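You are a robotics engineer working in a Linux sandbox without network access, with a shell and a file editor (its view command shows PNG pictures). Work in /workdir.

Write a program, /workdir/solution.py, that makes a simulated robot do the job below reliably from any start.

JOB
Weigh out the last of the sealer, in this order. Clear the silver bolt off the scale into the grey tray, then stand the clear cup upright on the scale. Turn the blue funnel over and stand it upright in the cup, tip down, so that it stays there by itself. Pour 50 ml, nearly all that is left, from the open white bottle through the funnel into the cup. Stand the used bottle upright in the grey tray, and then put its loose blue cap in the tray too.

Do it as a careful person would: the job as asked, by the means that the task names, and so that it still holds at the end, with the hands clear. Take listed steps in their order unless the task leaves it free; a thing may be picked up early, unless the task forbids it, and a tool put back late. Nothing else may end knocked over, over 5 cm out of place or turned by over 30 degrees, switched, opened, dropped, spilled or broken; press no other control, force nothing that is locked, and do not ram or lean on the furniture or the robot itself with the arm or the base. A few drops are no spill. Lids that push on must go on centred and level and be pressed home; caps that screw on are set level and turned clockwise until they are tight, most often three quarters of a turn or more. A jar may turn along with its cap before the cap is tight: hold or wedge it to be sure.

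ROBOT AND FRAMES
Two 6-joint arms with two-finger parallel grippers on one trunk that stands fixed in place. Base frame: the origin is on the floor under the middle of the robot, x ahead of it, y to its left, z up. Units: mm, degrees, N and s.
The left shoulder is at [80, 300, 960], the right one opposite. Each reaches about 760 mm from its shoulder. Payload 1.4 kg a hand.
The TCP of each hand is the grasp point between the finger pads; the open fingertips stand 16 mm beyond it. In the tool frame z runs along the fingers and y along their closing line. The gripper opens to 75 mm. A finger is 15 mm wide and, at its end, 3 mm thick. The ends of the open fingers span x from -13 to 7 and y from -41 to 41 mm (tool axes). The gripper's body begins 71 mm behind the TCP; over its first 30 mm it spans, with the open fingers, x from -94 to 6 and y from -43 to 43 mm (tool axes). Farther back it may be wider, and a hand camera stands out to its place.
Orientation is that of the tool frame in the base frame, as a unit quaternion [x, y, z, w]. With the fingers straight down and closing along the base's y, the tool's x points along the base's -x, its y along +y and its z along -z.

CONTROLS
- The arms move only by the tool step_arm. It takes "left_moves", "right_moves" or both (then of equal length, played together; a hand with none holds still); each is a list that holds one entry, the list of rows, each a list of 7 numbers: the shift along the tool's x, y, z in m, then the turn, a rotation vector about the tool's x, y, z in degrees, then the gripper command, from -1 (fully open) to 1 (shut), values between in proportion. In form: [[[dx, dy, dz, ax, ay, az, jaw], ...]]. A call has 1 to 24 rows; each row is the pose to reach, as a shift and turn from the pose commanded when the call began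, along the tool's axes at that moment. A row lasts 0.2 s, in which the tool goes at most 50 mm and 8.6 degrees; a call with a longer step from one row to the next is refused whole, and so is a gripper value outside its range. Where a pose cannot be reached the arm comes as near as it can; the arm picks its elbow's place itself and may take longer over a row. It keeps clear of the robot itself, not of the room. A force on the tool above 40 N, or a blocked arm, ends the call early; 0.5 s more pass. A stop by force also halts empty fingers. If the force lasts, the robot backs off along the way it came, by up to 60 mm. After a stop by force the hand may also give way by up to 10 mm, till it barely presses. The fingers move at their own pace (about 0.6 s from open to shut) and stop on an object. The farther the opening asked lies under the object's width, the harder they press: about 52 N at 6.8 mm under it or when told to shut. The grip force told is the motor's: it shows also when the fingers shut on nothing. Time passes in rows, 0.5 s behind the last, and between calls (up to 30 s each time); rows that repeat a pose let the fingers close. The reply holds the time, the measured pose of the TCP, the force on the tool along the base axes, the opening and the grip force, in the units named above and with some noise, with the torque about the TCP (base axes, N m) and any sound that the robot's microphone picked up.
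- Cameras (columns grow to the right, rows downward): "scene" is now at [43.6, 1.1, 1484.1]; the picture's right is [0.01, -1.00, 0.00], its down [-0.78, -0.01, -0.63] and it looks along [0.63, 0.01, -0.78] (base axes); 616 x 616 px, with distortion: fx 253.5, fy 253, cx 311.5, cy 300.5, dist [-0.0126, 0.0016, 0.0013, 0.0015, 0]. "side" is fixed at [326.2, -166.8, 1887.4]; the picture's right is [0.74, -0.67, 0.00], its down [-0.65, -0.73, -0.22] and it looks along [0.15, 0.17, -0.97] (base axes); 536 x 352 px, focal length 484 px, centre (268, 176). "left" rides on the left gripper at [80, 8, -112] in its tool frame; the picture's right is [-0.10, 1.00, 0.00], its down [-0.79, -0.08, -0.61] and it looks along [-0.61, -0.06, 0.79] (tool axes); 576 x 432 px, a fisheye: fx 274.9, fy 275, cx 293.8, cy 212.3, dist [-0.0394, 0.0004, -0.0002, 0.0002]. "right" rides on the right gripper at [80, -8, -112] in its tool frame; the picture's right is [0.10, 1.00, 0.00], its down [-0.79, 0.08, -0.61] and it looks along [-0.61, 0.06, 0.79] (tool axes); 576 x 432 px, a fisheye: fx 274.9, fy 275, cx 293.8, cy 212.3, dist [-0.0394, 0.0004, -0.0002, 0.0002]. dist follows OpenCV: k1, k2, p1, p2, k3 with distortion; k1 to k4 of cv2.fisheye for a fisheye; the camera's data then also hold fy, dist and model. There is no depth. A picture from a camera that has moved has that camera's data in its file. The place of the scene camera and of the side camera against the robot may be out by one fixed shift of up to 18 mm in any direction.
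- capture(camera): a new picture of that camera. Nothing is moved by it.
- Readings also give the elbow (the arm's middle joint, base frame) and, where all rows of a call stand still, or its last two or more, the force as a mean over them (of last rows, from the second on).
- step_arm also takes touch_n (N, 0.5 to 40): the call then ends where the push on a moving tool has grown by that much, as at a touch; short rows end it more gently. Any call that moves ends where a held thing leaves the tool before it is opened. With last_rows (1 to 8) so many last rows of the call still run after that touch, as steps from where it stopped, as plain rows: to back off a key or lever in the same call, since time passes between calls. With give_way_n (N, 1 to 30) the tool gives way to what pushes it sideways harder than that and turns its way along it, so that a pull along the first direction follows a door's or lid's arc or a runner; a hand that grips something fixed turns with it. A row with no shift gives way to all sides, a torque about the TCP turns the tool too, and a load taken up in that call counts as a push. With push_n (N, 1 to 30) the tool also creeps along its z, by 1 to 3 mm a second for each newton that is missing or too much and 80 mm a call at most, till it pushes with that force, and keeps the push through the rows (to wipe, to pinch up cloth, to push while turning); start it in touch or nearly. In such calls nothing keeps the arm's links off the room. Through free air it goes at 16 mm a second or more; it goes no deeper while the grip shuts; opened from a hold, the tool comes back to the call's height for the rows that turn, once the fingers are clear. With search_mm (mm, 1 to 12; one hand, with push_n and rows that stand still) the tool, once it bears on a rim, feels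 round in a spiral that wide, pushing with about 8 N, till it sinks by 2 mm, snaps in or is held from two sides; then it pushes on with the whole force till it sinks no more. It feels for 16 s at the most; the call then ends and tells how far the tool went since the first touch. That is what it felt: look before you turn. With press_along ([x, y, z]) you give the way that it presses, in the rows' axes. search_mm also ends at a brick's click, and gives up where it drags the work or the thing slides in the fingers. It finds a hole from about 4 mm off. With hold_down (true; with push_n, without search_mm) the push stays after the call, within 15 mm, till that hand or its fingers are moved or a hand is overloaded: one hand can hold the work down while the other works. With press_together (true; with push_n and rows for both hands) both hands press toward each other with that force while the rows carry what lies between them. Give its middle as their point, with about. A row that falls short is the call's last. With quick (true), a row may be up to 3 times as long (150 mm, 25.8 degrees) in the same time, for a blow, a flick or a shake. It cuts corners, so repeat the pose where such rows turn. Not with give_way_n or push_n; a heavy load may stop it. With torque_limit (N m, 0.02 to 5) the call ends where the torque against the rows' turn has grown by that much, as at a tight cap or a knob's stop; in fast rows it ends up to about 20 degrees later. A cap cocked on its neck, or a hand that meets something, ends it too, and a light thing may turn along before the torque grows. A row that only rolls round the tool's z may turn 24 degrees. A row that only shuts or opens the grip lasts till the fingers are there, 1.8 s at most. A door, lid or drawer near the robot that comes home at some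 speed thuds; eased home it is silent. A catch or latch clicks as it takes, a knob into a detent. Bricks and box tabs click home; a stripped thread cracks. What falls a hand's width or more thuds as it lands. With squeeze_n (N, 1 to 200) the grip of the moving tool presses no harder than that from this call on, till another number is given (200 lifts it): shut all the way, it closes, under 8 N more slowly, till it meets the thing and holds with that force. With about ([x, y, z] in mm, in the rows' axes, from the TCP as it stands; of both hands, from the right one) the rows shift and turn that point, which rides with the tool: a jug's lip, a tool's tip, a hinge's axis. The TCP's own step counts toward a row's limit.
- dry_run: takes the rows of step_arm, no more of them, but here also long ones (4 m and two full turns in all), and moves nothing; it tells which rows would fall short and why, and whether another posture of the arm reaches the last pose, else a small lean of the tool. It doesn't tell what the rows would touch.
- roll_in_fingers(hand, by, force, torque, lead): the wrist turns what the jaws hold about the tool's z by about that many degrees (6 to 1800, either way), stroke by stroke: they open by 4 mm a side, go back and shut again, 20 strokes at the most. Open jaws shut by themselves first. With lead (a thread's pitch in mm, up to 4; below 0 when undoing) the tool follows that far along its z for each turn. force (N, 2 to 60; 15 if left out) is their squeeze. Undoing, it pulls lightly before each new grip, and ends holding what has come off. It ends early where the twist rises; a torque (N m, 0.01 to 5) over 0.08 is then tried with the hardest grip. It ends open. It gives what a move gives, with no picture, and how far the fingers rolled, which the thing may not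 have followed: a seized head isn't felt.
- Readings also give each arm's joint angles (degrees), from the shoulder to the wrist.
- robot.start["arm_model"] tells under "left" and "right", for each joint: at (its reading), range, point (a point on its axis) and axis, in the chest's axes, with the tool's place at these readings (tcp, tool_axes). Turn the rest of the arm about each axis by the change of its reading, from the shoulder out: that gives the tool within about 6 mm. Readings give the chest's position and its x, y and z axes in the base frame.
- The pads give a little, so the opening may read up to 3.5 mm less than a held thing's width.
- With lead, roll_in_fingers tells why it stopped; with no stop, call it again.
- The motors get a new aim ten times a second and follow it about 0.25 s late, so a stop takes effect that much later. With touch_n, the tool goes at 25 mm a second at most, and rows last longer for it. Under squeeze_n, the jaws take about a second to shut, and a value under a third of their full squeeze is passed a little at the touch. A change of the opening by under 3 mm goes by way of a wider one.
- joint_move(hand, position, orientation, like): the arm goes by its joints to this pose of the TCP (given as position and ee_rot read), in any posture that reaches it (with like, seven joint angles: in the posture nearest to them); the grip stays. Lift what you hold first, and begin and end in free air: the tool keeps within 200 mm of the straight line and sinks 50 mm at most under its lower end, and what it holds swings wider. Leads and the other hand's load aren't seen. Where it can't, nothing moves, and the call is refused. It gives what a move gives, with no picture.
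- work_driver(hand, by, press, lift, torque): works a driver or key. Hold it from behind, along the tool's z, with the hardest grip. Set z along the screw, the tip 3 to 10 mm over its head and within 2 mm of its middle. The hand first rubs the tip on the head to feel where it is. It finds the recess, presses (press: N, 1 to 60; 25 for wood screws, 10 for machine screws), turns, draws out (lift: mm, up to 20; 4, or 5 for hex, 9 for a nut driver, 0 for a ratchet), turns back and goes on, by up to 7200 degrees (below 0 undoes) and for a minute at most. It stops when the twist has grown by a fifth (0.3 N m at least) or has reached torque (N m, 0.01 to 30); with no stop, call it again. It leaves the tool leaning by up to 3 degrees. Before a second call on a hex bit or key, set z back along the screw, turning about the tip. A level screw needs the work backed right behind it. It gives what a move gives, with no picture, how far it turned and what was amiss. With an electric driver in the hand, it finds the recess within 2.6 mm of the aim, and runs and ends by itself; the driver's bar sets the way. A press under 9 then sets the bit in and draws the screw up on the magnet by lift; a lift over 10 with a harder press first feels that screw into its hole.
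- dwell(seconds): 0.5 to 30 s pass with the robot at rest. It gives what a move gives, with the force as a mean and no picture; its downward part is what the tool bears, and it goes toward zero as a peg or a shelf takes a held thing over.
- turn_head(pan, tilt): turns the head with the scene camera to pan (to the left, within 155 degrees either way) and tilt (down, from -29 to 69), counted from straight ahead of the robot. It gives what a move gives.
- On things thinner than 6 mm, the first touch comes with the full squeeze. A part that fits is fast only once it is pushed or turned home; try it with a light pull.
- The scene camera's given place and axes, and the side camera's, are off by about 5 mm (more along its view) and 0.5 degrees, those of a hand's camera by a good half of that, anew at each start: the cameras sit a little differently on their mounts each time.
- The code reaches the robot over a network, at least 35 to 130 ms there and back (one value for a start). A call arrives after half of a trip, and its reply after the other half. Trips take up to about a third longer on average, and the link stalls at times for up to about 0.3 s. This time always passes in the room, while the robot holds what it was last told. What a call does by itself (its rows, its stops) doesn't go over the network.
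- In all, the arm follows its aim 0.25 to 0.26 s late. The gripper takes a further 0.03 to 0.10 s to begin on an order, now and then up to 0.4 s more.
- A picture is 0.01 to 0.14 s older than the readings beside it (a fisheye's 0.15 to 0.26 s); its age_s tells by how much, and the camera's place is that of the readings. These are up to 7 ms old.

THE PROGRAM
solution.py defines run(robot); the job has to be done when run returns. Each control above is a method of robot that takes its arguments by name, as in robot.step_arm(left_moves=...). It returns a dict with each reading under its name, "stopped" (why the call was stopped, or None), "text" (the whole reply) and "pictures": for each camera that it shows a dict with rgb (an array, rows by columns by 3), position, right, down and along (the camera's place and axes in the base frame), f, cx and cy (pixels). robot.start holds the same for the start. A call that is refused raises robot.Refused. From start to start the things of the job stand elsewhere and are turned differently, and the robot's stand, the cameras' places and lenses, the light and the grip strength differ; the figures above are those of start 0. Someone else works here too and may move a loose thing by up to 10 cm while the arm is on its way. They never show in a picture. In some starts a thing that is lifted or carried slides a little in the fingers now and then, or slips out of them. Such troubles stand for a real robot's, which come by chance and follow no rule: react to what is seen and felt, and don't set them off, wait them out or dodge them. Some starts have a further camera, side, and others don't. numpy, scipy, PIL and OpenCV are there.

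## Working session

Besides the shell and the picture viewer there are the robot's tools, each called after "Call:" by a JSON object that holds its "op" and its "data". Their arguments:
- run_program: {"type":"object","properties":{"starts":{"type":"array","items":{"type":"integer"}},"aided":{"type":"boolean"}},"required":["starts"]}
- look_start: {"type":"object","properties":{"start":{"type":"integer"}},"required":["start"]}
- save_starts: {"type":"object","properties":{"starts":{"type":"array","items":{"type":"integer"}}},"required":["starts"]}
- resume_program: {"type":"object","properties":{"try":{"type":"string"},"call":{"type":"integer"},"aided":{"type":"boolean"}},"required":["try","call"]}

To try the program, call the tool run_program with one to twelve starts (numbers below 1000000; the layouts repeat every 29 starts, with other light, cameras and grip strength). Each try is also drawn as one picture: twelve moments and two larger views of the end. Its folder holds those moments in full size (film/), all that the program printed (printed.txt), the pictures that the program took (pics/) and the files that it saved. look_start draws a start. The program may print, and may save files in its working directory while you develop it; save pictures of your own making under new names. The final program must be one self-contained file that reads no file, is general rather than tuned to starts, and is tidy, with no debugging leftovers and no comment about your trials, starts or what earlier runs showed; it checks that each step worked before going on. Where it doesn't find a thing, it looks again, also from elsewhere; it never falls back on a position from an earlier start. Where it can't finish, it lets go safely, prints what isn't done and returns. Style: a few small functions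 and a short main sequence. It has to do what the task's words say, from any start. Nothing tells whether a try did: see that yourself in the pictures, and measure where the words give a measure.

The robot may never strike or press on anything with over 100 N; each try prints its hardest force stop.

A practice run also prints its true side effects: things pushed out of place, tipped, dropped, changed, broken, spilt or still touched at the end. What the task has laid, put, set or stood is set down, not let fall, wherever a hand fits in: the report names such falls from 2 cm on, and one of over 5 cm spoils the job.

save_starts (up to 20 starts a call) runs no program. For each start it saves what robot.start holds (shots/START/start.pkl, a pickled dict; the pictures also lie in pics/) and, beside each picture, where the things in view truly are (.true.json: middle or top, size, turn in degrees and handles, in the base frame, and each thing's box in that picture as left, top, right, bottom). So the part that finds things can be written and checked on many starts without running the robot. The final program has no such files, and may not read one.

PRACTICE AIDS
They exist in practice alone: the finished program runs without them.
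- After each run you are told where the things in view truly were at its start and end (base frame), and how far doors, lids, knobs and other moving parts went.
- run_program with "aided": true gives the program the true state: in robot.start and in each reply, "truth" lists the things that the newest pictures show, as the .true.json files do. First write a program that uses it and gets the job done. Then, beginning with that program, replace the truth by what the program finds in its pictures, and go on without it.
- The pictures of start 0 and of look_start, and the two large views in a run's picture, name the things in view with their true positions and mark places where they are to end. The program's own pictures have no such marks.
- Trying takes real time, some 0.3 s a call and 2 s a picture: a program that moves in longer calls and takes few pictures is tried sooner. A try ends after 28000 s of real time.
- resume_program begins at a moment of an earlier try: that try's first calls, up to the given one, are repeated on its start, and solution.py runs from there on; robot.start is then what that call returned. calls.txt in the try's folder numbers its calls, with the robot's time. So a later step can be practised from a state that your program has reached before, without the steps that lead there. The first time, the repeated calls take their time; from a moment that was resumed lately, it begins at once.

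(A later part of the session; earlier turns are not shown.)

Call:
{"op": "run_program", "data": {"starts": [137,144,212,200,214,217,171,210,191,11,29,218], "aided": true}}

```text
start 137: the program ran to its end; ended at 521 s after 355 calls; force stops 0; side effects: none; picture: runs/018_start137/film.png
truly, at the start (base frame, mm): bolt middle [667.0, 96.0, 827.0], turned 72.0 degrees; scrap tray middle [621.0, -249.0, 822.0], turned 101.0 degrees; mixing cup middle [410.0, 230.0, 835.0], turned -90.0 degrees; kitchen scale pan top [588.0, 100.0, 818.0], turned -90.0 degrees; funnel middle [550.0, 290.0, 862.0], turned -90.0 degrees; laminate sealer bottle middle [398.0, -171.0, 884.0], turned -4.0 degrees; lid middle [410.0, 20.0, 808.0], turned -90.0 degrees; kitchen scale tare button middle [484.0, 45.0, 819.0], slid to -0.0 (shut 0.0, open 2.0); toggle clamp lever middle [729.0, -247.0, 917.0], turned to -0.0 degrees (shut 0.0, open 62.0); kitchen scale middle [570.0, 100.0, 809.0], turned -90.0 degrees; thick router burr middle [650.0, 515.0, 833.0], turned -90.0 degrees; burr stand middle [650.0, 530.0, 815.0], turned -90.0 degrees; slim router burr middle [650.0, 545.0, 833.0], turned -90.0 degrees; medium router burr middle [650.0, 575.0, 833.0], turned -90.0 degrees; carbon offcut middle [815.0, -429.0, 911.0], turned -90.0 degrees
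truly, at the end (base frame, mm): bolt middle [611.0, -254.0, 813.0], turned 14.0 degrees; scrap tray middle [619.0, -249.0, 822.0], turned 101.0 degrees; mixing cup middle [573.0, 83.0, 853.0], turned -102.0 degrees; kitchen scale pan top [588.0, 100.0, 818.0], turned -90.0 degrees; funnel middle [567.0, 96.0, 884.0], turned 136.0 degrees; laminate sealer bottle middle [589.0, -206.0, 888.0], turned -45.0 degrees; lid middle [618.0, -300.0, 812.0], turned -133.0 degrees; kitchen scale tare button middle [484.0, 45.0, 819.0], slid to -0.0 (shut 0.0, open 2.0); kitchen scale middle [570.0, 100.0, 809.0], turned -90.0 degrees; toggle clamp lever middle [729.0, -247.0, 917.0], turned to -0.0 degrees (shut 0.0, open 62.0); thick router burr middle [650.0, 515.0, 833.0], turned -90.0 degrees
truly, parts that move: kitchen scale tare button slides from 0 (shut) to 2 (open) mm: -0 at the start, -0 to -0 on the way, -0 at the end; toggle clamp lever turns from 0 (shut) to 62 (open) degrees: -0 at the start, -0 to -0 on the way, -0 at the end; toggle clamp arm turns from -1 (shut) to 100 (open) degrees: 0 at the start, 0 to 0 on the way, 0 at the end
[301] poured 50
[355] end cpu 134

start 144: the program ran to its end; ended at 587 s after 415 calls; force stops 0; side effects: none; picture: runs/018_start144/film.png
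truly, at the start (base frame, mm): bolt middle [633.0, 60.0, 827.0], turned -57.0 degrees; scrap tray middle [596.0, -323.0, 822.0], turned 63.0 degrees; mixing cup middle [410.0, 180.0, 835.0], turned -90.0 degrees; kitchen scale pan top [588.0, 50.0, 818.0], turned -90.0 degrees; funnel middle [550.0, 240.0, 862.0], turned -90.0 degrees; laminate sealer bottle middle [413.0, -258.0, 884.0], turned -166.0 degrees; lid middle [410.0, -30.0, 808.0], turned -90.0 degrees; toggle clamp lever middle [729.0, -297.0, 917.0], turned to -0.0 degrees (shut 0.0, open 62.0); thick router burr middle [650.0, 465.0, 833.0], turned -90.0 degrees; kitchen scale tare button middle [484.0, -5.0, 819.0], slid to -0.0 (shut 0.0, open 2.0); kitchen scale middle [570.0, 50.0, 809.0], turned -90.0 degrees; burr stand middle [650.0, 480.0, 815.0], turned -90.0 degrees; medium router burr middle [650.0, 525.0, 833.0], turned -90.0 degrees; toggle clamp arm middle [868.0, -297.0, 916.0], turned to 0.0 degrees (shut -1.0, open 100.0); carbon offcut middle [815.0, -479.0, 911.0], turned -90.0 degrees; black router burr middle [790.0, -19.0, 850.0], turned 0.0 degrees
truly, at the end (base frame, mm): bolt middle [581.0, -333.0, 811.0], turned 16.0 degrees; scrap tray middle [596.0, -323.0, 822.0], turned 63.0 degrees; mixing cup middle [581.0, 42.0, 853.0], turned -99.0 degrees; kitchen scale pan top [588.0, 50.0, 818.0], turned -90.0 degrees; funnel middle [579.0, 57.0, 884.0], turned 114.0 degrees; laminate sealer bottle middle [603.0, -376.0, 888.0], turned -176.0 degrees; lid middle [608.0, -274.0, 812.0], turned -107.0 degrees; thick router burr middle [650.0, 465.0, 833.0], turned -90.0 degrees; toggle clamp lever middle [729.0, -297.0, 917.0], turned to -0.0 degrees (shut 0.0, open 62.0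); slim router burr middle [650.0, 495.0, 833.0], turned -90.0 degrees; burr stand middle [650.0, 480.0, 815.0], turned -90.0 degrees; medium router burr middle [650.0, 525.0, 833.0], turned -90.0 degrees; kitchen scale tare button middle [484.0, -5.0, 819.0], slid to -0.0 (shut 0.0, open 2.0); kitchen scale middle [570.0, 50.0, 809.0], turned -90.0 degrees
truly, parts that move: toggle clamp lever turns from 0 (shut) to 62 (open) degrees: -0 at the start, -0 to -0 on the way, -0 at the end; kitchen scale tare button slides from 0 (shut) to 2 (open) mm: -0 at the start, -0 to -0 on the way, -0 at the end; toggle clamp arm turns from -1 (shut) to 100 (open) degrees: 0 at the start, 0 to 0 on the way, 0 at the end
[322] poured 50
[362] STOP stopped in row 16 (right hand): the held thing left the tool; the commanded pose is now the measured one
[362] Trouble: the right arm stopped: stopped in row 16 (right hand): the held thing left the tool; the commanded pose is now the measured one
[415] end cpu 157

start 212: the program ran to its end; ended at 580 s after 414 calls; force stops 0; side effects: none; picture: runs/018_start212/film.png
truly, at the start (base frame, mm): bolt middle [633.0, 158.0, 827.0], turned -157.0 degrees; scrap tray middle [611.0, -277.0, 822.0], turned 94.0 degrees; mixing cup middle [410.0, 230.0, 835.0], turned -90.0 degrees; kitchen scale pan top [588.0, 100.0, 818.0], turned -90.0 degrees; funnel middle [550.0, 290.0, 862.0], turned -90.0 degrees; laminate sealer bottle middle [460.0, -193.0, 884.0], turned 6.0 degrees; lid middle [410.0, 20.0, 808.0], turned -90.0 degrees; kitchen scale tare button middle [484.0, 45.0, 819.0], slid to -0.0 (shut 0.0, open 2.0); kitchen scale middle [570.0, 100.0, 809.0], turned -90.0 degrees; toggle clamp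 lever middle [729.0, -247.0, 917.0], turned to -0.0 degrees (shut 0.0, open 62.0); thick router burr middle [650.0, 515.0, 833.0], turned -90.0 degrees; burr stand middle [650.0, 530.0, 815.0], turned -90.0 degrees; slim router burr middle [650.0, 545.0, 833.0], turned -90.0 degrees; medium router burr middle [650.0, 575.0, 833.0], turned -90.0 degrees
truly, at the end (base frame, mm): bolt middle [590.0, -316.0, 813.0], turned 90.0 degrees; scrap tray middle [610.0, -274.0, 822.0], turned 94.0 degrees; mixing cup middle [573.0, 84.0, 853.0], turned -101.0 degrees; kitchen scale pan top [588.0, 100.0, 818.0], turned -90.0 degrees; funnel middle [569.0, 98.0, 884.0], turned 121.0 degrees; laminate sealer bottle middle [638.0, -329.0, 888.0], turned -15.0 degrees; lid middle [579.0, -241.0, 812.0], turned -126.0 degrees; kitchen scale tare button middle [484.0, 45.0, 819.0], slid to -0.0 (shut 0.0, open 2.0); kitchen scale middle [570.0, 100.0, 809.0], turned -90.0 degrees; toggle clamp lever middle [729.0, -247.0, 917.0], turned to -0.0 degrees (shut 0.0, open 62.0); thick router burr middle [650.0, 515.0, 833.0], turned -90.0 degrees
truly, parts that move: kitchen scale tare button slides from 0 (shut) to 2 (open) mm: -0 at the start, -0 to -0 on the way, -0 at the end; toggle clamp lever turns from 0 (shut) to 62 (open) degrees: -0 at the start, -0 to -0 on the way, -0 at the end; toggle clamp arm turns from -1 (shut) to 100 (open) degrees: 0 at the start, 0 to 0 on the way, 0 at the end
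[58] Trouble: the right hand missed the bolt
[348] poured 50
[414] end cpu 156

start 200: the program ran to its end; ended at 639 s after 443 calls; force stops 0; side effects: none; picture: runs/018_start200/film.png
truly, at the start (base frame, mm): bolt middle [632.0, 49.0, 827.0], turned -172.0 degrees; scrap tray middle [616.0, -326.0, 822.0], turned -174.0 degrees; mixing cup middle [410.0, 180.0, 835.0], turned -90.0 degrees; kitchen scale pan top [588.0, 50.0, 818.0], turned -90.0 degrees; funnel middle [550.0, 240.0, 862.0], turned -90.0 degrees; laminate sealer bottle middle [439.0, -201.0, 884.0], turned 124.0 degrees; lid middle [410.0, -30.0, 808.0], turned -90.0 degrees; thick router burr middle [650.0, 465.0, 833.0], turned -90.0 degrees; kitchen scale middle [570.0, 50.0, 809.0], turned -90.0 degrees; kitchen scale tare button middle [484.0, -5.0, 819.0], slid to -0.0 (shut 0.0, open 2.0); burr stand middle [650.0, 480.0, 815.0], turned -90.0 degrees; toggle clamp lever middle [729.0, -297.0, 917.0], turned to -0.0 degrees (shut 0.0, open 62.0); medium router burr middle [650.0, 525.0, 833.0], turned -90.0 degrees; spindle tool middle [790.0, 141.0, 867.0], turned 0.0 degrees
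truly, at the end (base frame, mm): bolt middle [560.0, -373.0, 813.0], turned 157.0 degrees; scrap tray middle [608.0, -329.0, 822.0], turned -173.0 degrees; mixing cup middle [577.0, 40.0, 853.0], turned -110.0 degrees; kitchen scale pan top [588.0, 50.0, 818.0], turned -90.0 degrees; funnel middle [574.0, 56.0, 884.0], turned 120.0 degrees; laminate sealer bottle middle [612.0, -344.0, 888.0], turned 75.0 degrees; lid middle [556.0, -323.0, 812.0], turned -158.0 degrees; thick router burr middle [650.0, 465.0, 833.0], turned -90.0 degrees; toggle clamp lever middle [729.0, -297.0, 917.0], turned to -0.0 degrees (shut 0.0, open 62.0); slim router burr middle [650.0, 495.0, 833.0], turned -90.0 degrees; burr stand middle [650.0, 480.0, 815.0], turned -90.0 degrees; medium router burr middle [650.0, 525.0, 833.0], turned -90.0 degrees; kitchen scale tare button middle [484.0, -5.0, 819.0], slid to -0.0 (shut 0.0, open 2.0)
truly, parts that move: kitchen scale tare button slides from 0 (shut) to 2 (open) mm: -0 at the start, -0 to -0 on the way, -0 at the end; toggle clamp lever turns from 0 (shut) to 62 (open) degrees: -0 at the start, -0 to -0 on the way, -0 at the end; toggle clamp arm turns from -1 (shut) to 100 (open) degrees: 0 at the start, 0 to 0 on the way, 0 at the end
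[359] poured 50
[443] end cpu 175

start 214: the program ran to its end; ended at 525 s after 354 calls; force stops 0; side effects: none; picture: runs/018_start214/film.png
truly, at the start (base frame, mm): bolt middle [523.0, -54.0, 827.0], turned -36.0 degrees; scrap tray middle [628.0, -330.0, 822.0], turned 96.0 degrees; mixing cup middle [410.0, 130.0, 835.0], turned -90.0 degrees; kitchen scale pan top [588.0, 0.0, 818.0], turned -90.0 degrees; funnel middle [550.0, 190.0, 862.0], turned -90.0 degrees; laminate sealer bottle middle [455.0, -174.0, 884.0], turned -92.0 degrees; lid middle [410.0, -80.0, 808.0], turned -90.0 degrees; kitchen scale tare button middle [484.0, -55.0, 819.0], slid to -0.0 (shut 0.0, open 2.0); burr stand middle [650.0, 430.0, 815.0], turned -90.0 degrees; slim router burr middle [650.0, 445.0, 833.0], turned -90.0 degrees; toggle clamp lever middle [729.0, -347.0, 917.0], turned to -0.0 degrees (shut 0.0, open 62.0); kitchen scale middle [570.0, 0.0, 809.0], turned -90.0 degrees; spindle tool middle [790.0, 91.0, 867.0], turned 0.0 degrees
truly, at the end (base frame, mm): bolt middle [607.0, -334.0, 813.0], turned 9.0 degrees; scrap tray middle [627.0, -329.0, 822.0], turned 96.0 degrees; mixing cup middle [586.0, -5.0, 853.0], turned -95.0 degrees; kitchen scale pan top [588.0, 0.0, 818.0], turned -90.0 degrees; funnel middle [585.0, 8.0, 884.0], turned 111.0 degrees; laminate sealer bottle middle [609.0, -387.0, 888.0], turned -119.0 degrees; lid middle [604.0, -285.0, 812.0], turned -105.0 degrees; thick router burr middle [650.0, 415.0, 833.0], turned -90.0 degrees; kitchen scale tare button middle [484.0, -55.0, 819.0], slid to -0.0 (shut 0.0, open 2.0); slim router burr middle [650.0, 445.0, 833.0], turned -90.0 degrees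; burr stand middle [650.0, 430.0, 815.0], turned -90.0 degrees; medium router burr middle [650.0, 475.0, 833.0], turned -90.0 degrees; toggle clamp lever middle [729.0, -347.0, 917.0], turned to -0.0 degrees (shut 0.0, open 62.0)
truly, parts that move: kitchen scale tare button slides from 0 (shut) to 2 (open) mm: -0 at the start, -0 to -0 on the way, -0 at the end; toggle clamp lever turns from 0 (shut) to 62 (open) degrees: -0 at the start, -0 to -0 on the way, -0 at the end; toggle clamp arm turns from -1 (shut) to 100 (open) degrees: 0 at the start, 0 to 0 on the way, 0 at the end
[298] poured 50
[354] end cpu 139

start 217: the program ran to its end; ended at 506 s after 365 calls; force stops 0; side effects: none; picture: runs/018_start217/film.png
truly, at the start (base frame, mm): bolt middle [485.0, 100.0, 827.0], turned -166.0 degrees; scrap tray middle [576.0, -101.0, 822.0], turned 90.0 degrees; mixing cup middle [360.0, 230.0, 835.0], turned -90.0 degrees; kitchen scale pan top [538.0, 100.0, 818.0], turned -90.0 degrees; funnel middle [500.0, 290.0, 862.0], turned -90.0 degrees; laminate sealer bottle middle [345.0, -91.0, 884.0], turned 134.0 degrees; lid middle [360.0, 20.0, 808.0], turned -90.0 degrees; kitchen scale middle [520.0, 100.0, 809.0], turned -90.0 degrees; kitchen scale tare button middle [434.0, 45.0, 819.0], slid to -0.0 (shut 0.0, open 2.0); toggle clamp lever middle [679.0, -247.0, 917.0], turned to -0.0 degrees (shut 0.0, open 62.0); thick router burr middle [600.0, 515.0, 833.0], turned -90.0 degrees; burr stand middle [600.0, 530.0, 815.0], turned -90.0 degrees; slim router burr middle [600.0, 545.0, 833.0], turned -90.0 degrees; medium router burr middle [600.0, 575.0, 833.0], turned -90.0 degrees; spindle tool middle [740.0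, 191.0, 867.0], turned 0.0 degrees; carbon offcut middle [765.0, -429.0, 911.0], turned -90.0 degrees
truly, at the end (base frame, mm): bolt middle [587.0, -102.0, 813.0], turned -160.0 degrees; scrap tray middle [575.0, -101.0, 822.0], turned 90.0 degrees; mixing cup middle [531.0, 90.0, 853.0], turned -102.0 degrees; kitchen scale pan top [538.0, 100.0, 818.0], turned -90.0 degrees; funnel middle [525.0, 102.0, 884.0], turned 127.0 degrees; laminate sealer bottle middle [603.0, -156.0, 888.0], turned 89.0 degrees; lid middle [546.0, -65.0, 812.0], turned -126.0 degrees; toggle clamp lever middle [679.0, -247.0, 917.0], turned to -0.0 degrees (shut 0.0, open 62.0); kitchen scale tare button middle [434.0, 45.0, 819.0], slid to -0.0 (shut 0.0, open 2.0); kitchen scale middle [520.0, 100.0, 809.0], turned -90.0 degrees; thick router burr middle [600.0, 515.0, 833.0], turned -90.0 degrees; slim router burr middle [600.0, 545.0, 833.0], turned -90.0 degrees; burr stand middle [600.0, 530.0, 815.0], turned -90.0 degrees; medium router burr middle [600.0, 575.0, 833.0], turned -90.0 degrees
truly, parts that move: kitchen scale tare button slides from 0 (shut) to 2 (open) mm: -0 at the start, -0 to -0 on the way, -0 at the end; toggle clamp lever turns from 0 (shut) to 62 (open) degrees: -0 at the start, -0 to -0 on the way, -0 at the end; toggle clamp arm turns from -1 (shut) to 100 (open) degrees: 0 at the start, 0 to 0 on the way, 0 at the end
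[307] poured 51
[365] end cpu 136

start 171: the program ran to its end; ended at 601 s after 394 calls; force stops 0; side effects: none; picture: runs/018_start171/film.png
truly, at the start (base frame, mm): bolt middle [632.0, 49.0, 827.0], turned -172.0 degrees; scrap tray middle [616.0, -326.0, 822.0], turned -174.0 degrees; mixing cup middle [410.0, 180.0, 835.0], turned -90.0 degrees; kitchen scale pan top [588.0, 50.0, 818.0], turned -90.0 degrees; funnel middle [550.0, 240.0, 862.0], turned -90.0 degrees; laminate sealer bottle middle [439.0, -201.0, 884.0], turned 124.0 degrees; lid middle [410.0, -30.0, 808.0], turned -90.0 degrees; thick router burr middle [650.0, 465.0, 833.0], turned -90.0 degrees; kitchen scale middle [570.0, 50.0, 809.0], turned -90.0 degrees; kitchen scale tare button middle [484.0, -5.0, 819.0], slid to -0.0 (shut 0.0, open 2.0); burr stand middle [650.0, 480.0, 815.0], turned -90.0 degrees; toggle clamp lever middle [729.0, -297.0, 917.0], turned to -0.0 degrees (shut 0.0, open 62.0); medium router burr middle [650.0, 525.0, 833.0], turned -90.0 degrees; spindle tool middle [790.0, 141.0, 867.0], turned 0.0 degrees
truly, at the end (base frame, mm): bolt middle [569.0, -370.0, 813.0], turned 154.0 degrees; scrap tray middle [614.0, -326.0, 822.0], turned -174.0 degrees; mixing cup middle [577.0, 38.0, 853.0], turned -98.0 degrees; kitchen scale pan top [588.0, 50.0, 818.0], turned -90.0 degrees; funnel middle [575.0, 51.0, 884.0], turned 120.0 degrees; laminate sealer bottle middle [621.0, -338.0, 888.0], turned 120.0 degrees; lid middle [562.0, -321.0, 812.0], turned -129.0 degrees; thick router burr middle [650.0, 465.0, 833.0], turned -90.0 degrees; toggle clamp lever middle [729.0, -297.0, 917.0], turned to -0.0 degrees (shut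 0.0, open 62.0); slim router burr middle [650.0, 495.0, 833.0], turned -90.0 degrees; burr stand middle [650.0, 480.0, 815.0], turned -90.0 degrees; kitchen scale tare button middle [484.0, -5.0, 819.0], slid to -0.0 (shut 0.0, open 2.0)
truly, parts that move: kitchen scale tare button slides from 0 (shut) to 2 (open) mm: -0 at the start, -0 to -0 on the way, -0 at the end; toggle clamp lever turns from 0 (shut) to 62 (open) degrees: -0 at the start, -0 to -0 on the way, -0 at the end; toggle clamp arm turns from -1 (shut) to 100 (open) degrees: 0 at the start, 0 to 0 on the way, 0 at the end
[314] poured 52
[394] end cpu 145

start 210: the program ran to its end; ended at 546 s after 364 calls; force stops 0; side effects: none; picture: runs/018_start210/film.png
truly, at the start (base frame, mm): bolt middle [576.0, 133.0, 827.0], turned -15.0 degrees; scrap tray middle [643.0, -197.0, 822.0], turned 90.0 degrees; mixing cup middle [410.0, 230.0, 835.0], turned -90.0 degrees; kitchen scale pan top [588.0, 100.0, 818.0], turned -90.0 degrees; funnel middle [550.0, 290.0, 862.0], turned -90.0 degrees; laminate sealer bottle middle [502.0, -66.0, 884.0], turned -98.0 degrees; lid middle [410.0, 20.0, 808.0], turned -90.0 degrees; kitchen scale tare button middle [484.0, 45.0, 819.0], slid to -0.0 (shut 0.0, open 2.0); toggle clamp lever middle [729.0, -247.0, 917.0], turned to -0.0 degrees (shut 0.0, open 62.0); kitchen scale middle [570.0, 100.0, 809.0], turned -90.0 degrees; thick router burr middle [650.0, 515.0, 833.0], turned -90.0 degrees; burr stand middle [650.0, 530.0, 815.0], turned -90.0 degrees; slim router burr middle [650.0, 545.0, 833.0], turned -90.0 degrees; medium router burr middle [650.0, 575.0, 833.0], turned -90.0 degrees
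truly, at the end (base frame, mm): bolt middle [645.0, -184.0, 813.0], turned -19.0 degrees; scrap tray middle [642.0, -197.0, 822.0], turned 89.0 degrees; mixing cup middle [569.0, 83.0, 853.0], turned -102.0 degrees; kitchen scale pan top [588.0, 100.0, 818.0], turned -90.0 degrees; funnel middle [560.0, 94.0, 884.0], turned 146.0 degrees; laminate sealer bottle middle [667.0, -148.0, 888.0], turned -112.0 degrees; lid middle [615.0, -222.0, 812.0], turned -138.0 degrees; kitchen scale tare button middle [484.0, 45.0, 819.0], slid to -0.0 (shut 0.0, open 2.0); kitchen scale middle [570.0, 100.0, 809.0], turned -90.0 degrees; toggle clamp lever middle [729.0, -247.0, 917.0], turned to -0.0 degrees (shut 0.0, open 62.0)
truly, parts that move: kitchen scale tare button slides from 0 (shut) to 2 (open) mm: -0 at the start, -0 to -0 on the way, -0 at the end; toggle clamp lever turns from 0 (shut) to 62 (open) degrees: -0 at the start, -0 to -0 on the way, -0 at the end; toggle clamp arm turns from -1 (shut) to 100 (open) degrees: 0 at the start, 0 to 0 on the way, 0 at the end
[315] poured 51
[364] end cpu 131

start 191: the program ran to its end; ended at 489 s after 334 calls; force stops 0; side effects: none; picture: runs/018_start191/film.png
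truly, at the start (base frame, mm): bolt middle [622.0, 33.0, 827.0], turned -142.0 degrees; scrap tray middle [679.0, -234.0, 822.0], turned -95.0 degrees; mixing cup middle [460.0, 130.0, 835.0], turned -90.0 degrees; kitchen scale pan top [638.0, 0.0, 818.0], turned -90.0 degrees; funnel middle [600.0, 190.0, 862.0], turned -90.0 degrees; laminate sealer bottle middle [458.0, -267.0, 884.0], turned 31.0 degrees; lid middle [460.0, -80.0, 808.0], turned -90.0 degrees; thick router burr middle [700.0, 415.0, 833.0], turned -90.0 degrees; burr stand middle [700.0, 430.0, 815.0], turned -90.0 degrees; slim router burr middle [700.0, 445.0, 833.0], turned -90.0 degrees; kitchen scale tare button middle [534.0, -55.0, 819.0], slid to -0.0 (shut 0.0, open 2.0); medium router burr middle [700.0, 475.0, 833.0], turned -90.0 degrees; kitchen scale middle [620.0, 0.0, 809.0], turned -90.0 degrees
truly, at the end (base frame, mm): bolt middle [694.0, -250.0, 813.0], turned 154.0 degrees; scrap tray middle [679.0, -235.0, 822.0], turned -95.0 degrees; mixing cup middle [620.0, -13.0, 853.0], turned -95.0 degrees; kitchen scale pan top [638.0, 0.0, 818.0], turned -90.0 degrees; funnel middle [622.0, -1.0, 884.0], turned 91.0 degrees; laminate sealer bottle middle [704.0, -197.0, 888.0], turned 24.0 degrees; lid middle [662.0, -291.0, 812.0], turned -133.0 degrees; kitchen scale tare button middle [534.0, -55.0, 819.0], slid to -0.0 (shut 0.0, open 2.0)
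truly, parts that move: kitchen scale tare button slides from 0 (shut) to 2 (open) mm: -0 at the start, -0 to -0 on the way, -0 at the end; toggle clamp lever turns from 0 (shut) to 62 (open) degrees: -0 at the start, -0 to -0 on the way, -0 at the end; toggle clamp arm turns from -1 (shut) to 100 (open) degrees: 0 at the start, 0 to 0 on the way, 0 at the end
[281] poured 50
[334] end cpu 125

start 11: the program ran to its end; ended at 505 s after 365 calls; force stops 0; side effects: none; picture: runs/018_start11/film.png
truly, at the start (base frame, mm): bolt middle [523.0, -54.0, 827.0], turned -36.0 degrees; scrap tray middle [628.0, -330.0, 822.0], turned 96.0 degrees; mixing cup middle [410.0, 130.0, 835.0], turned -90.0 degrees; kitchen scale pan top [588.0, 0.0, 818.0], turned -90.0 degrees; funnel middle [550.0, 190.0, 862.0], turned -90.0 degrees; laminate sealer bottle middle [455.0, -174.0, 884.0], turned -92.0 degrees; lid middle [410.0, -80.0, 808.0], turned -90.0 degrees; kitchen scale tare button middle [484.0, -55.0, 819.0], slid to -0.0 (shut 0.0, open 2.0); burr stand middle [650.0, 430.0, 815.0], turned -90.0 degrees; slim router burr middle [650.0, 445.0, 833.0], turned -90.0 degrees; toggle clamp lever middle [729.0, -347.0, 917.0], turned to -0.0 degrees (shut 0.0, open 62.0); kitchen scale middle [570.0, 0.0, 809.0], turned -90.0 degrees; spindle tool middle [790.0, 91.0, 867.0], turned 0.0 degrees
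truly, at the end (base frame, mm): bolt middle [617.0, -329.0, 813.0], turned -5.0 degrees; scrap tray middle [627.0, -327.0, 822.0], turned 95.0 degrees; mixing cup middle [585.0, -4.0, 853.0], turned -95.0 degrees; kitchen scale pan top [588.0, 0.0, 818.0], turned -90.0 degrees; funnel middle [582.0, 8.0, 884.0], turned 113.0 degrees; laminate sealer bottle middle [610.0, -385.0, 888.0], turned -119.0 degrees; lid middle [596.0, -282.0, 812.0], turned -105.0 degrees; kitchen scale tare button middle [484.0, -55.0, 819.0], slid to -0.0 (shut 0.0, open 2.0); thick router burr middle [650.0, 415.0, 833.0], turned -90.0 degrees; slim router burr middle [650.0, 445.0, 833.0], turned -90.0 degrees; toggle clamp lever middle [729.0, -347.0, 917.0], turned to -0.0 degrees (shut 0.0, open 62.0); burr stand middle [650.0, 430.0, 815.0], turned -90.0 degrees; medium router burr middle [650.0, 475.0, 833.0], turned -90.0 degrees
truly, parts that move: kitchen scale tare button slides from 0 (shut) to 2 (open) mm: -0 at the start, -0 to -0 on the way, -0 at the end; toggle clamp lever turns from 0 (shut) to 62 (open) degrees: -0 at the start, -0 to -0 on the way, -0 at the end; toggle clamp arm turns from -1 (shut) to 100 (open) degrees: 0 at the start, 0 to 0 on the way, 0 at the end
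[307] poured 51
[365] end cpu 138

start 29: the program ran to its end; ended at 511 s after 359 calls; force stops 0; side effects: none; picture: runs/018_start29/film.png
truly, at the start (base frame, mm): bolt middle [585.0, 22.0, 827.0], turned -134.0 degrees; scrap tray middle [646.0, -270.0, 822.0], turned -101.0 degrees; mixing cup middle [460.0, 180.0, 835.0], turned -90.0 degrees; kitchen scale pan top [638.0, 50.0, 818.0], turned -90.0 degrees; funnel middle [600.0, 240.0, 862.0], turned -90.0 degrees; laminate sealer bottle middle [459.0, -245.0, 884.0], turned -52.0 degrees; lid middle [460.0, -30.0, 808.0], turned -90.0 degrees; kitchen scale tare button middle [534.0, -5.0, 819.0], slid to -0.0 (shut 0.0, open 2.0); kitchen scale middle [620.0, 50.0, 809.0], turned -90.0 degrees; thick router burr middle [700.0, 465.0, 833.0], turned -90.0 degrees; burr stand middle [700.0, 480.0, 815.0], turned -90.0 degrees; slim router burr middle [700.0, 495.0, 833.0], turned -90.0 degrees; medium router burr middle [700.0, 525.0, 833.0], turned -90.0 degrees
truly, at the end (base frame, mm): bolt middle [659.0, -270.0, 813.0], turned -163.0 degrees; scrap tray middle [644.0, -270.0, 822.0], turned -101.0 degrees; mixing cup middle [611.0, 30.0, 853.0], turned -109.0 degrees; kitchen scale pan top [638.0, 50.0, 818.0], turned -90.0 degrees; funnel middle [607.0, 44.0, 884.0], turned 126.0 degrees; laminate sealer bottle middle [666.0, -326.0, 888.0], turned -48.0 degrees; lid middle [637.0, -233.0, 812.0], turned -120.0 degrees
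truly, parts that move: kitchen scale tare button slides from 0 (shut) to 2 (open) mm: -0 at the start, -0 to -0 on the way, -0 at the end; toggle clamp lever turns from 0 (shut) to 62 (open) degrees: -0 at the start, -0 to -0 on the way, -0 at the end; toggle clamp arm turns from -1 (shut) to 100 (open) degrees: 0 at the start, 0 to 0 on the way, 0 at the end
[293] poured 51
[359] end cpu 131

start 218: the program ran to its end; ended at 497 s after 349 calls; force stops 0; side effects: none; picture: runs/018_start218/film.png
truly, at the start (base frame, mm): bolt middle [516.0, 18.0, 827.0], turned 46.0 degrees; scrap tray middle [576.0, -317.0, 822.0], turned -69.0 degrees; mixing cup middle [360.0, 180.0, 835.0], turned -90.0 degrees; kitchen scale pan top [538.0, 50.0, 818.0], turned -90.0 degrees; funnel middle [500.0, 240.0, 862.0], turned -90.0 degrees; laminate sealer bottle middle [426.0, -253.0, 884.0], turned 3.0 degrees; lid middle [360.0, -30.0, 808.0], turned -90.0 degrees; burr stand middle [600.0, 480.0, 815.0], turned -90.0 degrees; slim router burr middle [600.0, 495.0, 833.0], turned -90.0 degrees; kitchen scale middle [520.0, 50.0, 809.0], turned -90.0 degrees; medium router burr middle [600.0, 525.0, 833.0], turned -90.0 degrees; kitchen scale tare button middle [434.0, -5.0, 819.0], slid to -0.0 (shut 0.0, open 2.0); spindle tool middle [740.0, 141.0, 867.0], turned 0.0 degrees; toggle clamp lever middle [679.0, -297.0, 917.0], turned to -0.0 degrees (shut 0.0, open 62.0)
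truly, at the end (base frame, mm): bolt middle [563.0, -323.0, 813.0], turned 25.0 degrees; scrap tray middle [576.0, -317.0, 822.0], turned -69.0 degrees; mixing cup middle [536.0, 45.0, 853.0], turned -96.0 degrees; kitchen scale pan top [538.0, 50.0, 818.0], turned -90.0 degrees; funnel middle [532.0, 57.0, 884.0], turned 130.0 degrees; laminate sealer bottle middle [569.0, -376.0, 888.0], turned -12.0 degrees; lid middle [533.0, -280.0, 812.0], turned 155.0 degrees; toggle clamp lever middle [679.0, -297.0, 917.0], turned to -0.0 degrees (shut 0.0, open 62.0); thick router burr middle [600.0, 465.0, 833.0], turned -90.0 degrees; slim router burr middle [600.0, 495.0, 833.0], turned -90.0 degrees; burr stand middle [600.0, 480.0, 815.0], turned -90.0 degrees; medium router burr middle [600.0, 525.0, 833.0], turned -90.0 degrees; kitchen scale middle [520.0, 50.0, 809.0], turned -90.0 degrees; kitchen scale tare button middle [434.0, -5.0, 819.0], slid to -0.0 (shut 0.0, open 2.0)
truly, parts that move: kitchen scale tare button slides from 0 (shut) to 2 (open) mm: -0 at the start, -0 to -0 on the way, -0 at the end; toggle clamp lever turns from 0 (shut) to 62 (open) degrees: -0 at the start, -0 to -0 on the way, -0 at the end; toggle clamp arm turns from -1 (shut) to 100 (open) degrees: 0 at the start, 0 to 0 on the way, 0 at the end
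[296] poured 50
[349] end cpu 136
```

```bash
cd /workdir/dev && wc -l p*.py && cat build.py && OMP_NUM_THREADS=1 timeout 120 python3 ev.py 18 | tail -80
```

```text
  130 p1_geometry.py
  158 p2_things.py
  267 p3_vision.py
  217 p4_arm.py
  179 p5_look.py
  433 p6_task.py
   15 pr.py
   11 pv.py
   12 pz.py
 1422 total
import sys,glob,base64
s=''.join(open(f).read() for f in sorted(glob.glob('/workdir/dev/p[0-9]_*.py')))
a=sys.argv[1:]
if a!=['final']:
    s+=open('/workdir/dev/d_log.py').read()
    if a:
        r,_,n=a[0].partition('.')
        st=open(glob.glob(f'/workdir/runs/{int(r):03d}_start{n or "*"}/state_{a[1]}.pkl')[0],'rb').read()
        import pickle; print('call',pickle.loads(st)['call'])
        steps=[x for x in a[2:] if not x.endswith('.py')] or a[1:2]
        for x in a[2:]:
            if x.endswith('.py'): s+=open(x).read()
        s+=f'\nRESUME = ({base64.b64encode(st)!r}, {steps!r})\n'
open('/workdir/solution.py','w').write(s)
_start11 |CLEAR_BOLT r+bolt(8) |STAND_CUP l+cup(62) |STAND_FUNNEL l+funnel(16) r+funnel(7) |SEAT_FUNNEL |POUR r+bottle(64) |STOW_BOTTLE |STOW_CAP r+cap(33) [357]bolt[0,3,0] [357]tray[-1,3,0] [357]bottle[0,5,0] [357]capv[0,4,0] END funnel 180.0 cup [16. -4.] 

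start137 |CLEAR_BOLT l+bolt(57) [27]bolt[1,-2,0] r+bolt(8) [53]bolt[1,0,0] t1>3 [62]boltv[3,0,-3] t8>0 [63]bolt[-4,-1,0] |STAND_CUP l+cup(61) |STAND_FUNNEL l+funnel(16) r+funnel(6) |SEAT_FUNNEL [145]cup[2,1,0] |POUR r+bottle(65) [169]bottle[-2,1,0] |STOW_BOTTLE |STOW_CAP r+cap(32) [348]tray[-2,0,0] END funnel 179.0 cup [  3. -17.] 

start144 |CLEAR_BOLT l+bolt(8) [35]boltv[0,0,-1] t2>0 r+bolt(8) [53]bolt[2,0,0] t0>3 [62]boltv[3,-5,-9] t16>60 [63]bolt[-5,3,0] |STAND_CUP l+cup(62) |STAND_FUNNEL l+funnel(16) r+funnel(8) |SEAT_FUNNEL [148]cup[2,1,0] [149]funnelv[1,2,-1] t178>180 |POUR r+bottle(64) |STOW_BOTTLE [337]bottlev[2,1,-1] t2>0 |STOW_CAP r+cap(32) [359]cap[2,-3,0] |STOW_CAP r+cap(33) [389]cap[0,-2,0] [403]capv[0,0,-3] END funnel 180.0 cup [11. -8.] 

start171 |CLEAR_BOLT l+bolt(8) [24]bolt[0,2,0] t0>3 [34]boltv[0,0,0] t4>0 r+bolt(8) [52]bolt[1,2,0] t0>6 [62]boltv[-1,0,-7] t17>0 |STAND_CUP l+cup(61) |STAND_FUNNEL l+funnel(16) r+funnel(8) |SEAT_FUNNEL |POUR r+bottle(64) |STOW_BOTTLE [329]bottlev[1,2,0] |STOW_CAP r+cap(33) r+cap(33) [385]bottle[3,0,0] [387]bolt[-2,0,0] [387]tray[-2,0,0] [387]cap[-2,0,0] END funnel 179.0 cup [  7. -12.] 

start191 |CLEAR_BOLT r+bolt(8) |STAND_CUP l+cup(63) |STAND_FUNNEL l+funnel(16) r+funnel(6) |SEAT_FUNNEL |POUR r+bottle(64) |STOW_BOTTLE |STOW_CAP r+cap(33) END funnel 179.0 cup [  0. -13.] 

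start200 |CLEAR_BOLT l+bolt(8) r+bolt(8) [64]boltv[-1,0,-7] t16>0 |STAND_CUP [75]cup[-2,89,0] l+cup(61) |STAND_FUNNEL l+funnel(16) r+funnel(8) |SEAT_FUNNEL |POUR r+bottle(64) [304]funnel[0,2,-1] |STOW_BOTTLE [377]bottlev[0,2,-1] t2>0 |STOW_CAP r+cap(32) r+cap(32) [431]bottle[2,-3,0] [432]bolt[-3,-3,0] [432]tray[-4,-3,0] [432]bottle[-3,-2,0] [432]capv[-3,-4,0] [433]bolt[-4,0,0] [433]tray[-4,0,0] [433]bottle[-4,0,0] [433]cap[-3,0,0] END funnel 180.0 cup [  7. -10.] 

start210 |CLEAR_BOLT l+bolt(8) [24]bolt[1,-1,0] t0>3 [34]boltv[0,1,0] t3>0 r+bolt(8) [51]bolt[2,2,0] t0>2 [65]boltv[0,0,0] t3>0 |STAND_CUP l+cup(60) |STAND_FUNNEL l+funnel(16) r+funnel(8) |SEAT_FUNNEL [150]funnelv[2,2,-1] |POUR r+bottle(64) |STOW_BOTTLE |STOW_CAP r+cap(32) [357]capv[0,0,0] t2>0 [358]bottle[-2,0,0] END funnel 180.0 cup [ -2. -18.] 

start212 |CLEAR_BOLT l+bolt(8) [36]boltv[-1,1,-2] [46]bolt[54,-6,0] r+bolt(0) |CLEAR_BOLT r+bolt(57) [97]boltv[-2,1,-1] t15>0 |STAND_CUP l+cup(61) |STAND_FUNNEL l+funnel(16) r+funnel(8) |SEAT_FUNNEL |POUR r+bottle(64) |STOW_BOTTLE |STOW_CAP r+cap(32) [402]bolt[-1,2,0] [402]tray[-1,3,0] [402]bottle[0,2,0] [402]capv[-1,3,0] END funnel 179.0 cup [  2. -16.] 

start214 |CLEAR_BOLT r+bolt(8) [36]boltv[2,0,-3] t7>0 [37]bolt[-2,0,0] |STAND_CUP l+cup(61) |STAND_FUNNEL l+funnel(16) r+funnel(7) |SEAT_FUNNEL |POUR r+bottle(64) |STOW_BOTTLE |STOW_CAP r+cap(33) END funnel 179.0 cup [15. -6.] 

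start217 |CLEAR_BOLT r+bolt(8) |STAND_CUP l+cup(62) [61]cupv[1,-1,-2] t2>0 |STAND_FUNNEL l+funnel(16) r+funnel(8) |SEAT_FUNNEL |POUR r+bottle(64) |STOW_BOTTLE |STOW_CAP r+cap(33) END funnel 179.0 cup [ 11. -10.] 

start218 |CLEAR_BOLT [13]bolt[65,61,0] r+bolt(18) [36]boltv[3,2,-7] t15>0 |STAND_CUP l+cup(62) |STAND_FUNNEL l+funnel(16) r+funnel(6) |SEAT_FUNNEL [126]funnelv[1,0,-2] |POUR r+bottle(65) |STOW_BOTTLE |STOW_CAP r+cap(33) END funnel 180.0 cup [16. -5.] 

_start29 |CLEAR_BOLT r+bolt(8) [24]bolt[0,0,0] t0>2 [35]boltv[0,0,0] t2>0 [36]bolt[-2,0,0] [36]tray[-2,0,0] |STAND_CUP [46]cup[18,84,0] l+cup(62) [71]cupv[-1,-3,-4] t2>0 |STAND_FUNNEL l+funnel(16) r+funnel(6) |SEAT_FUNNEL |POUR r+bottle(63) |STOW_BOTTLE |STOW_CAP r+cap(33) END funnel 179.0 cup [ -9. -20.] 
```

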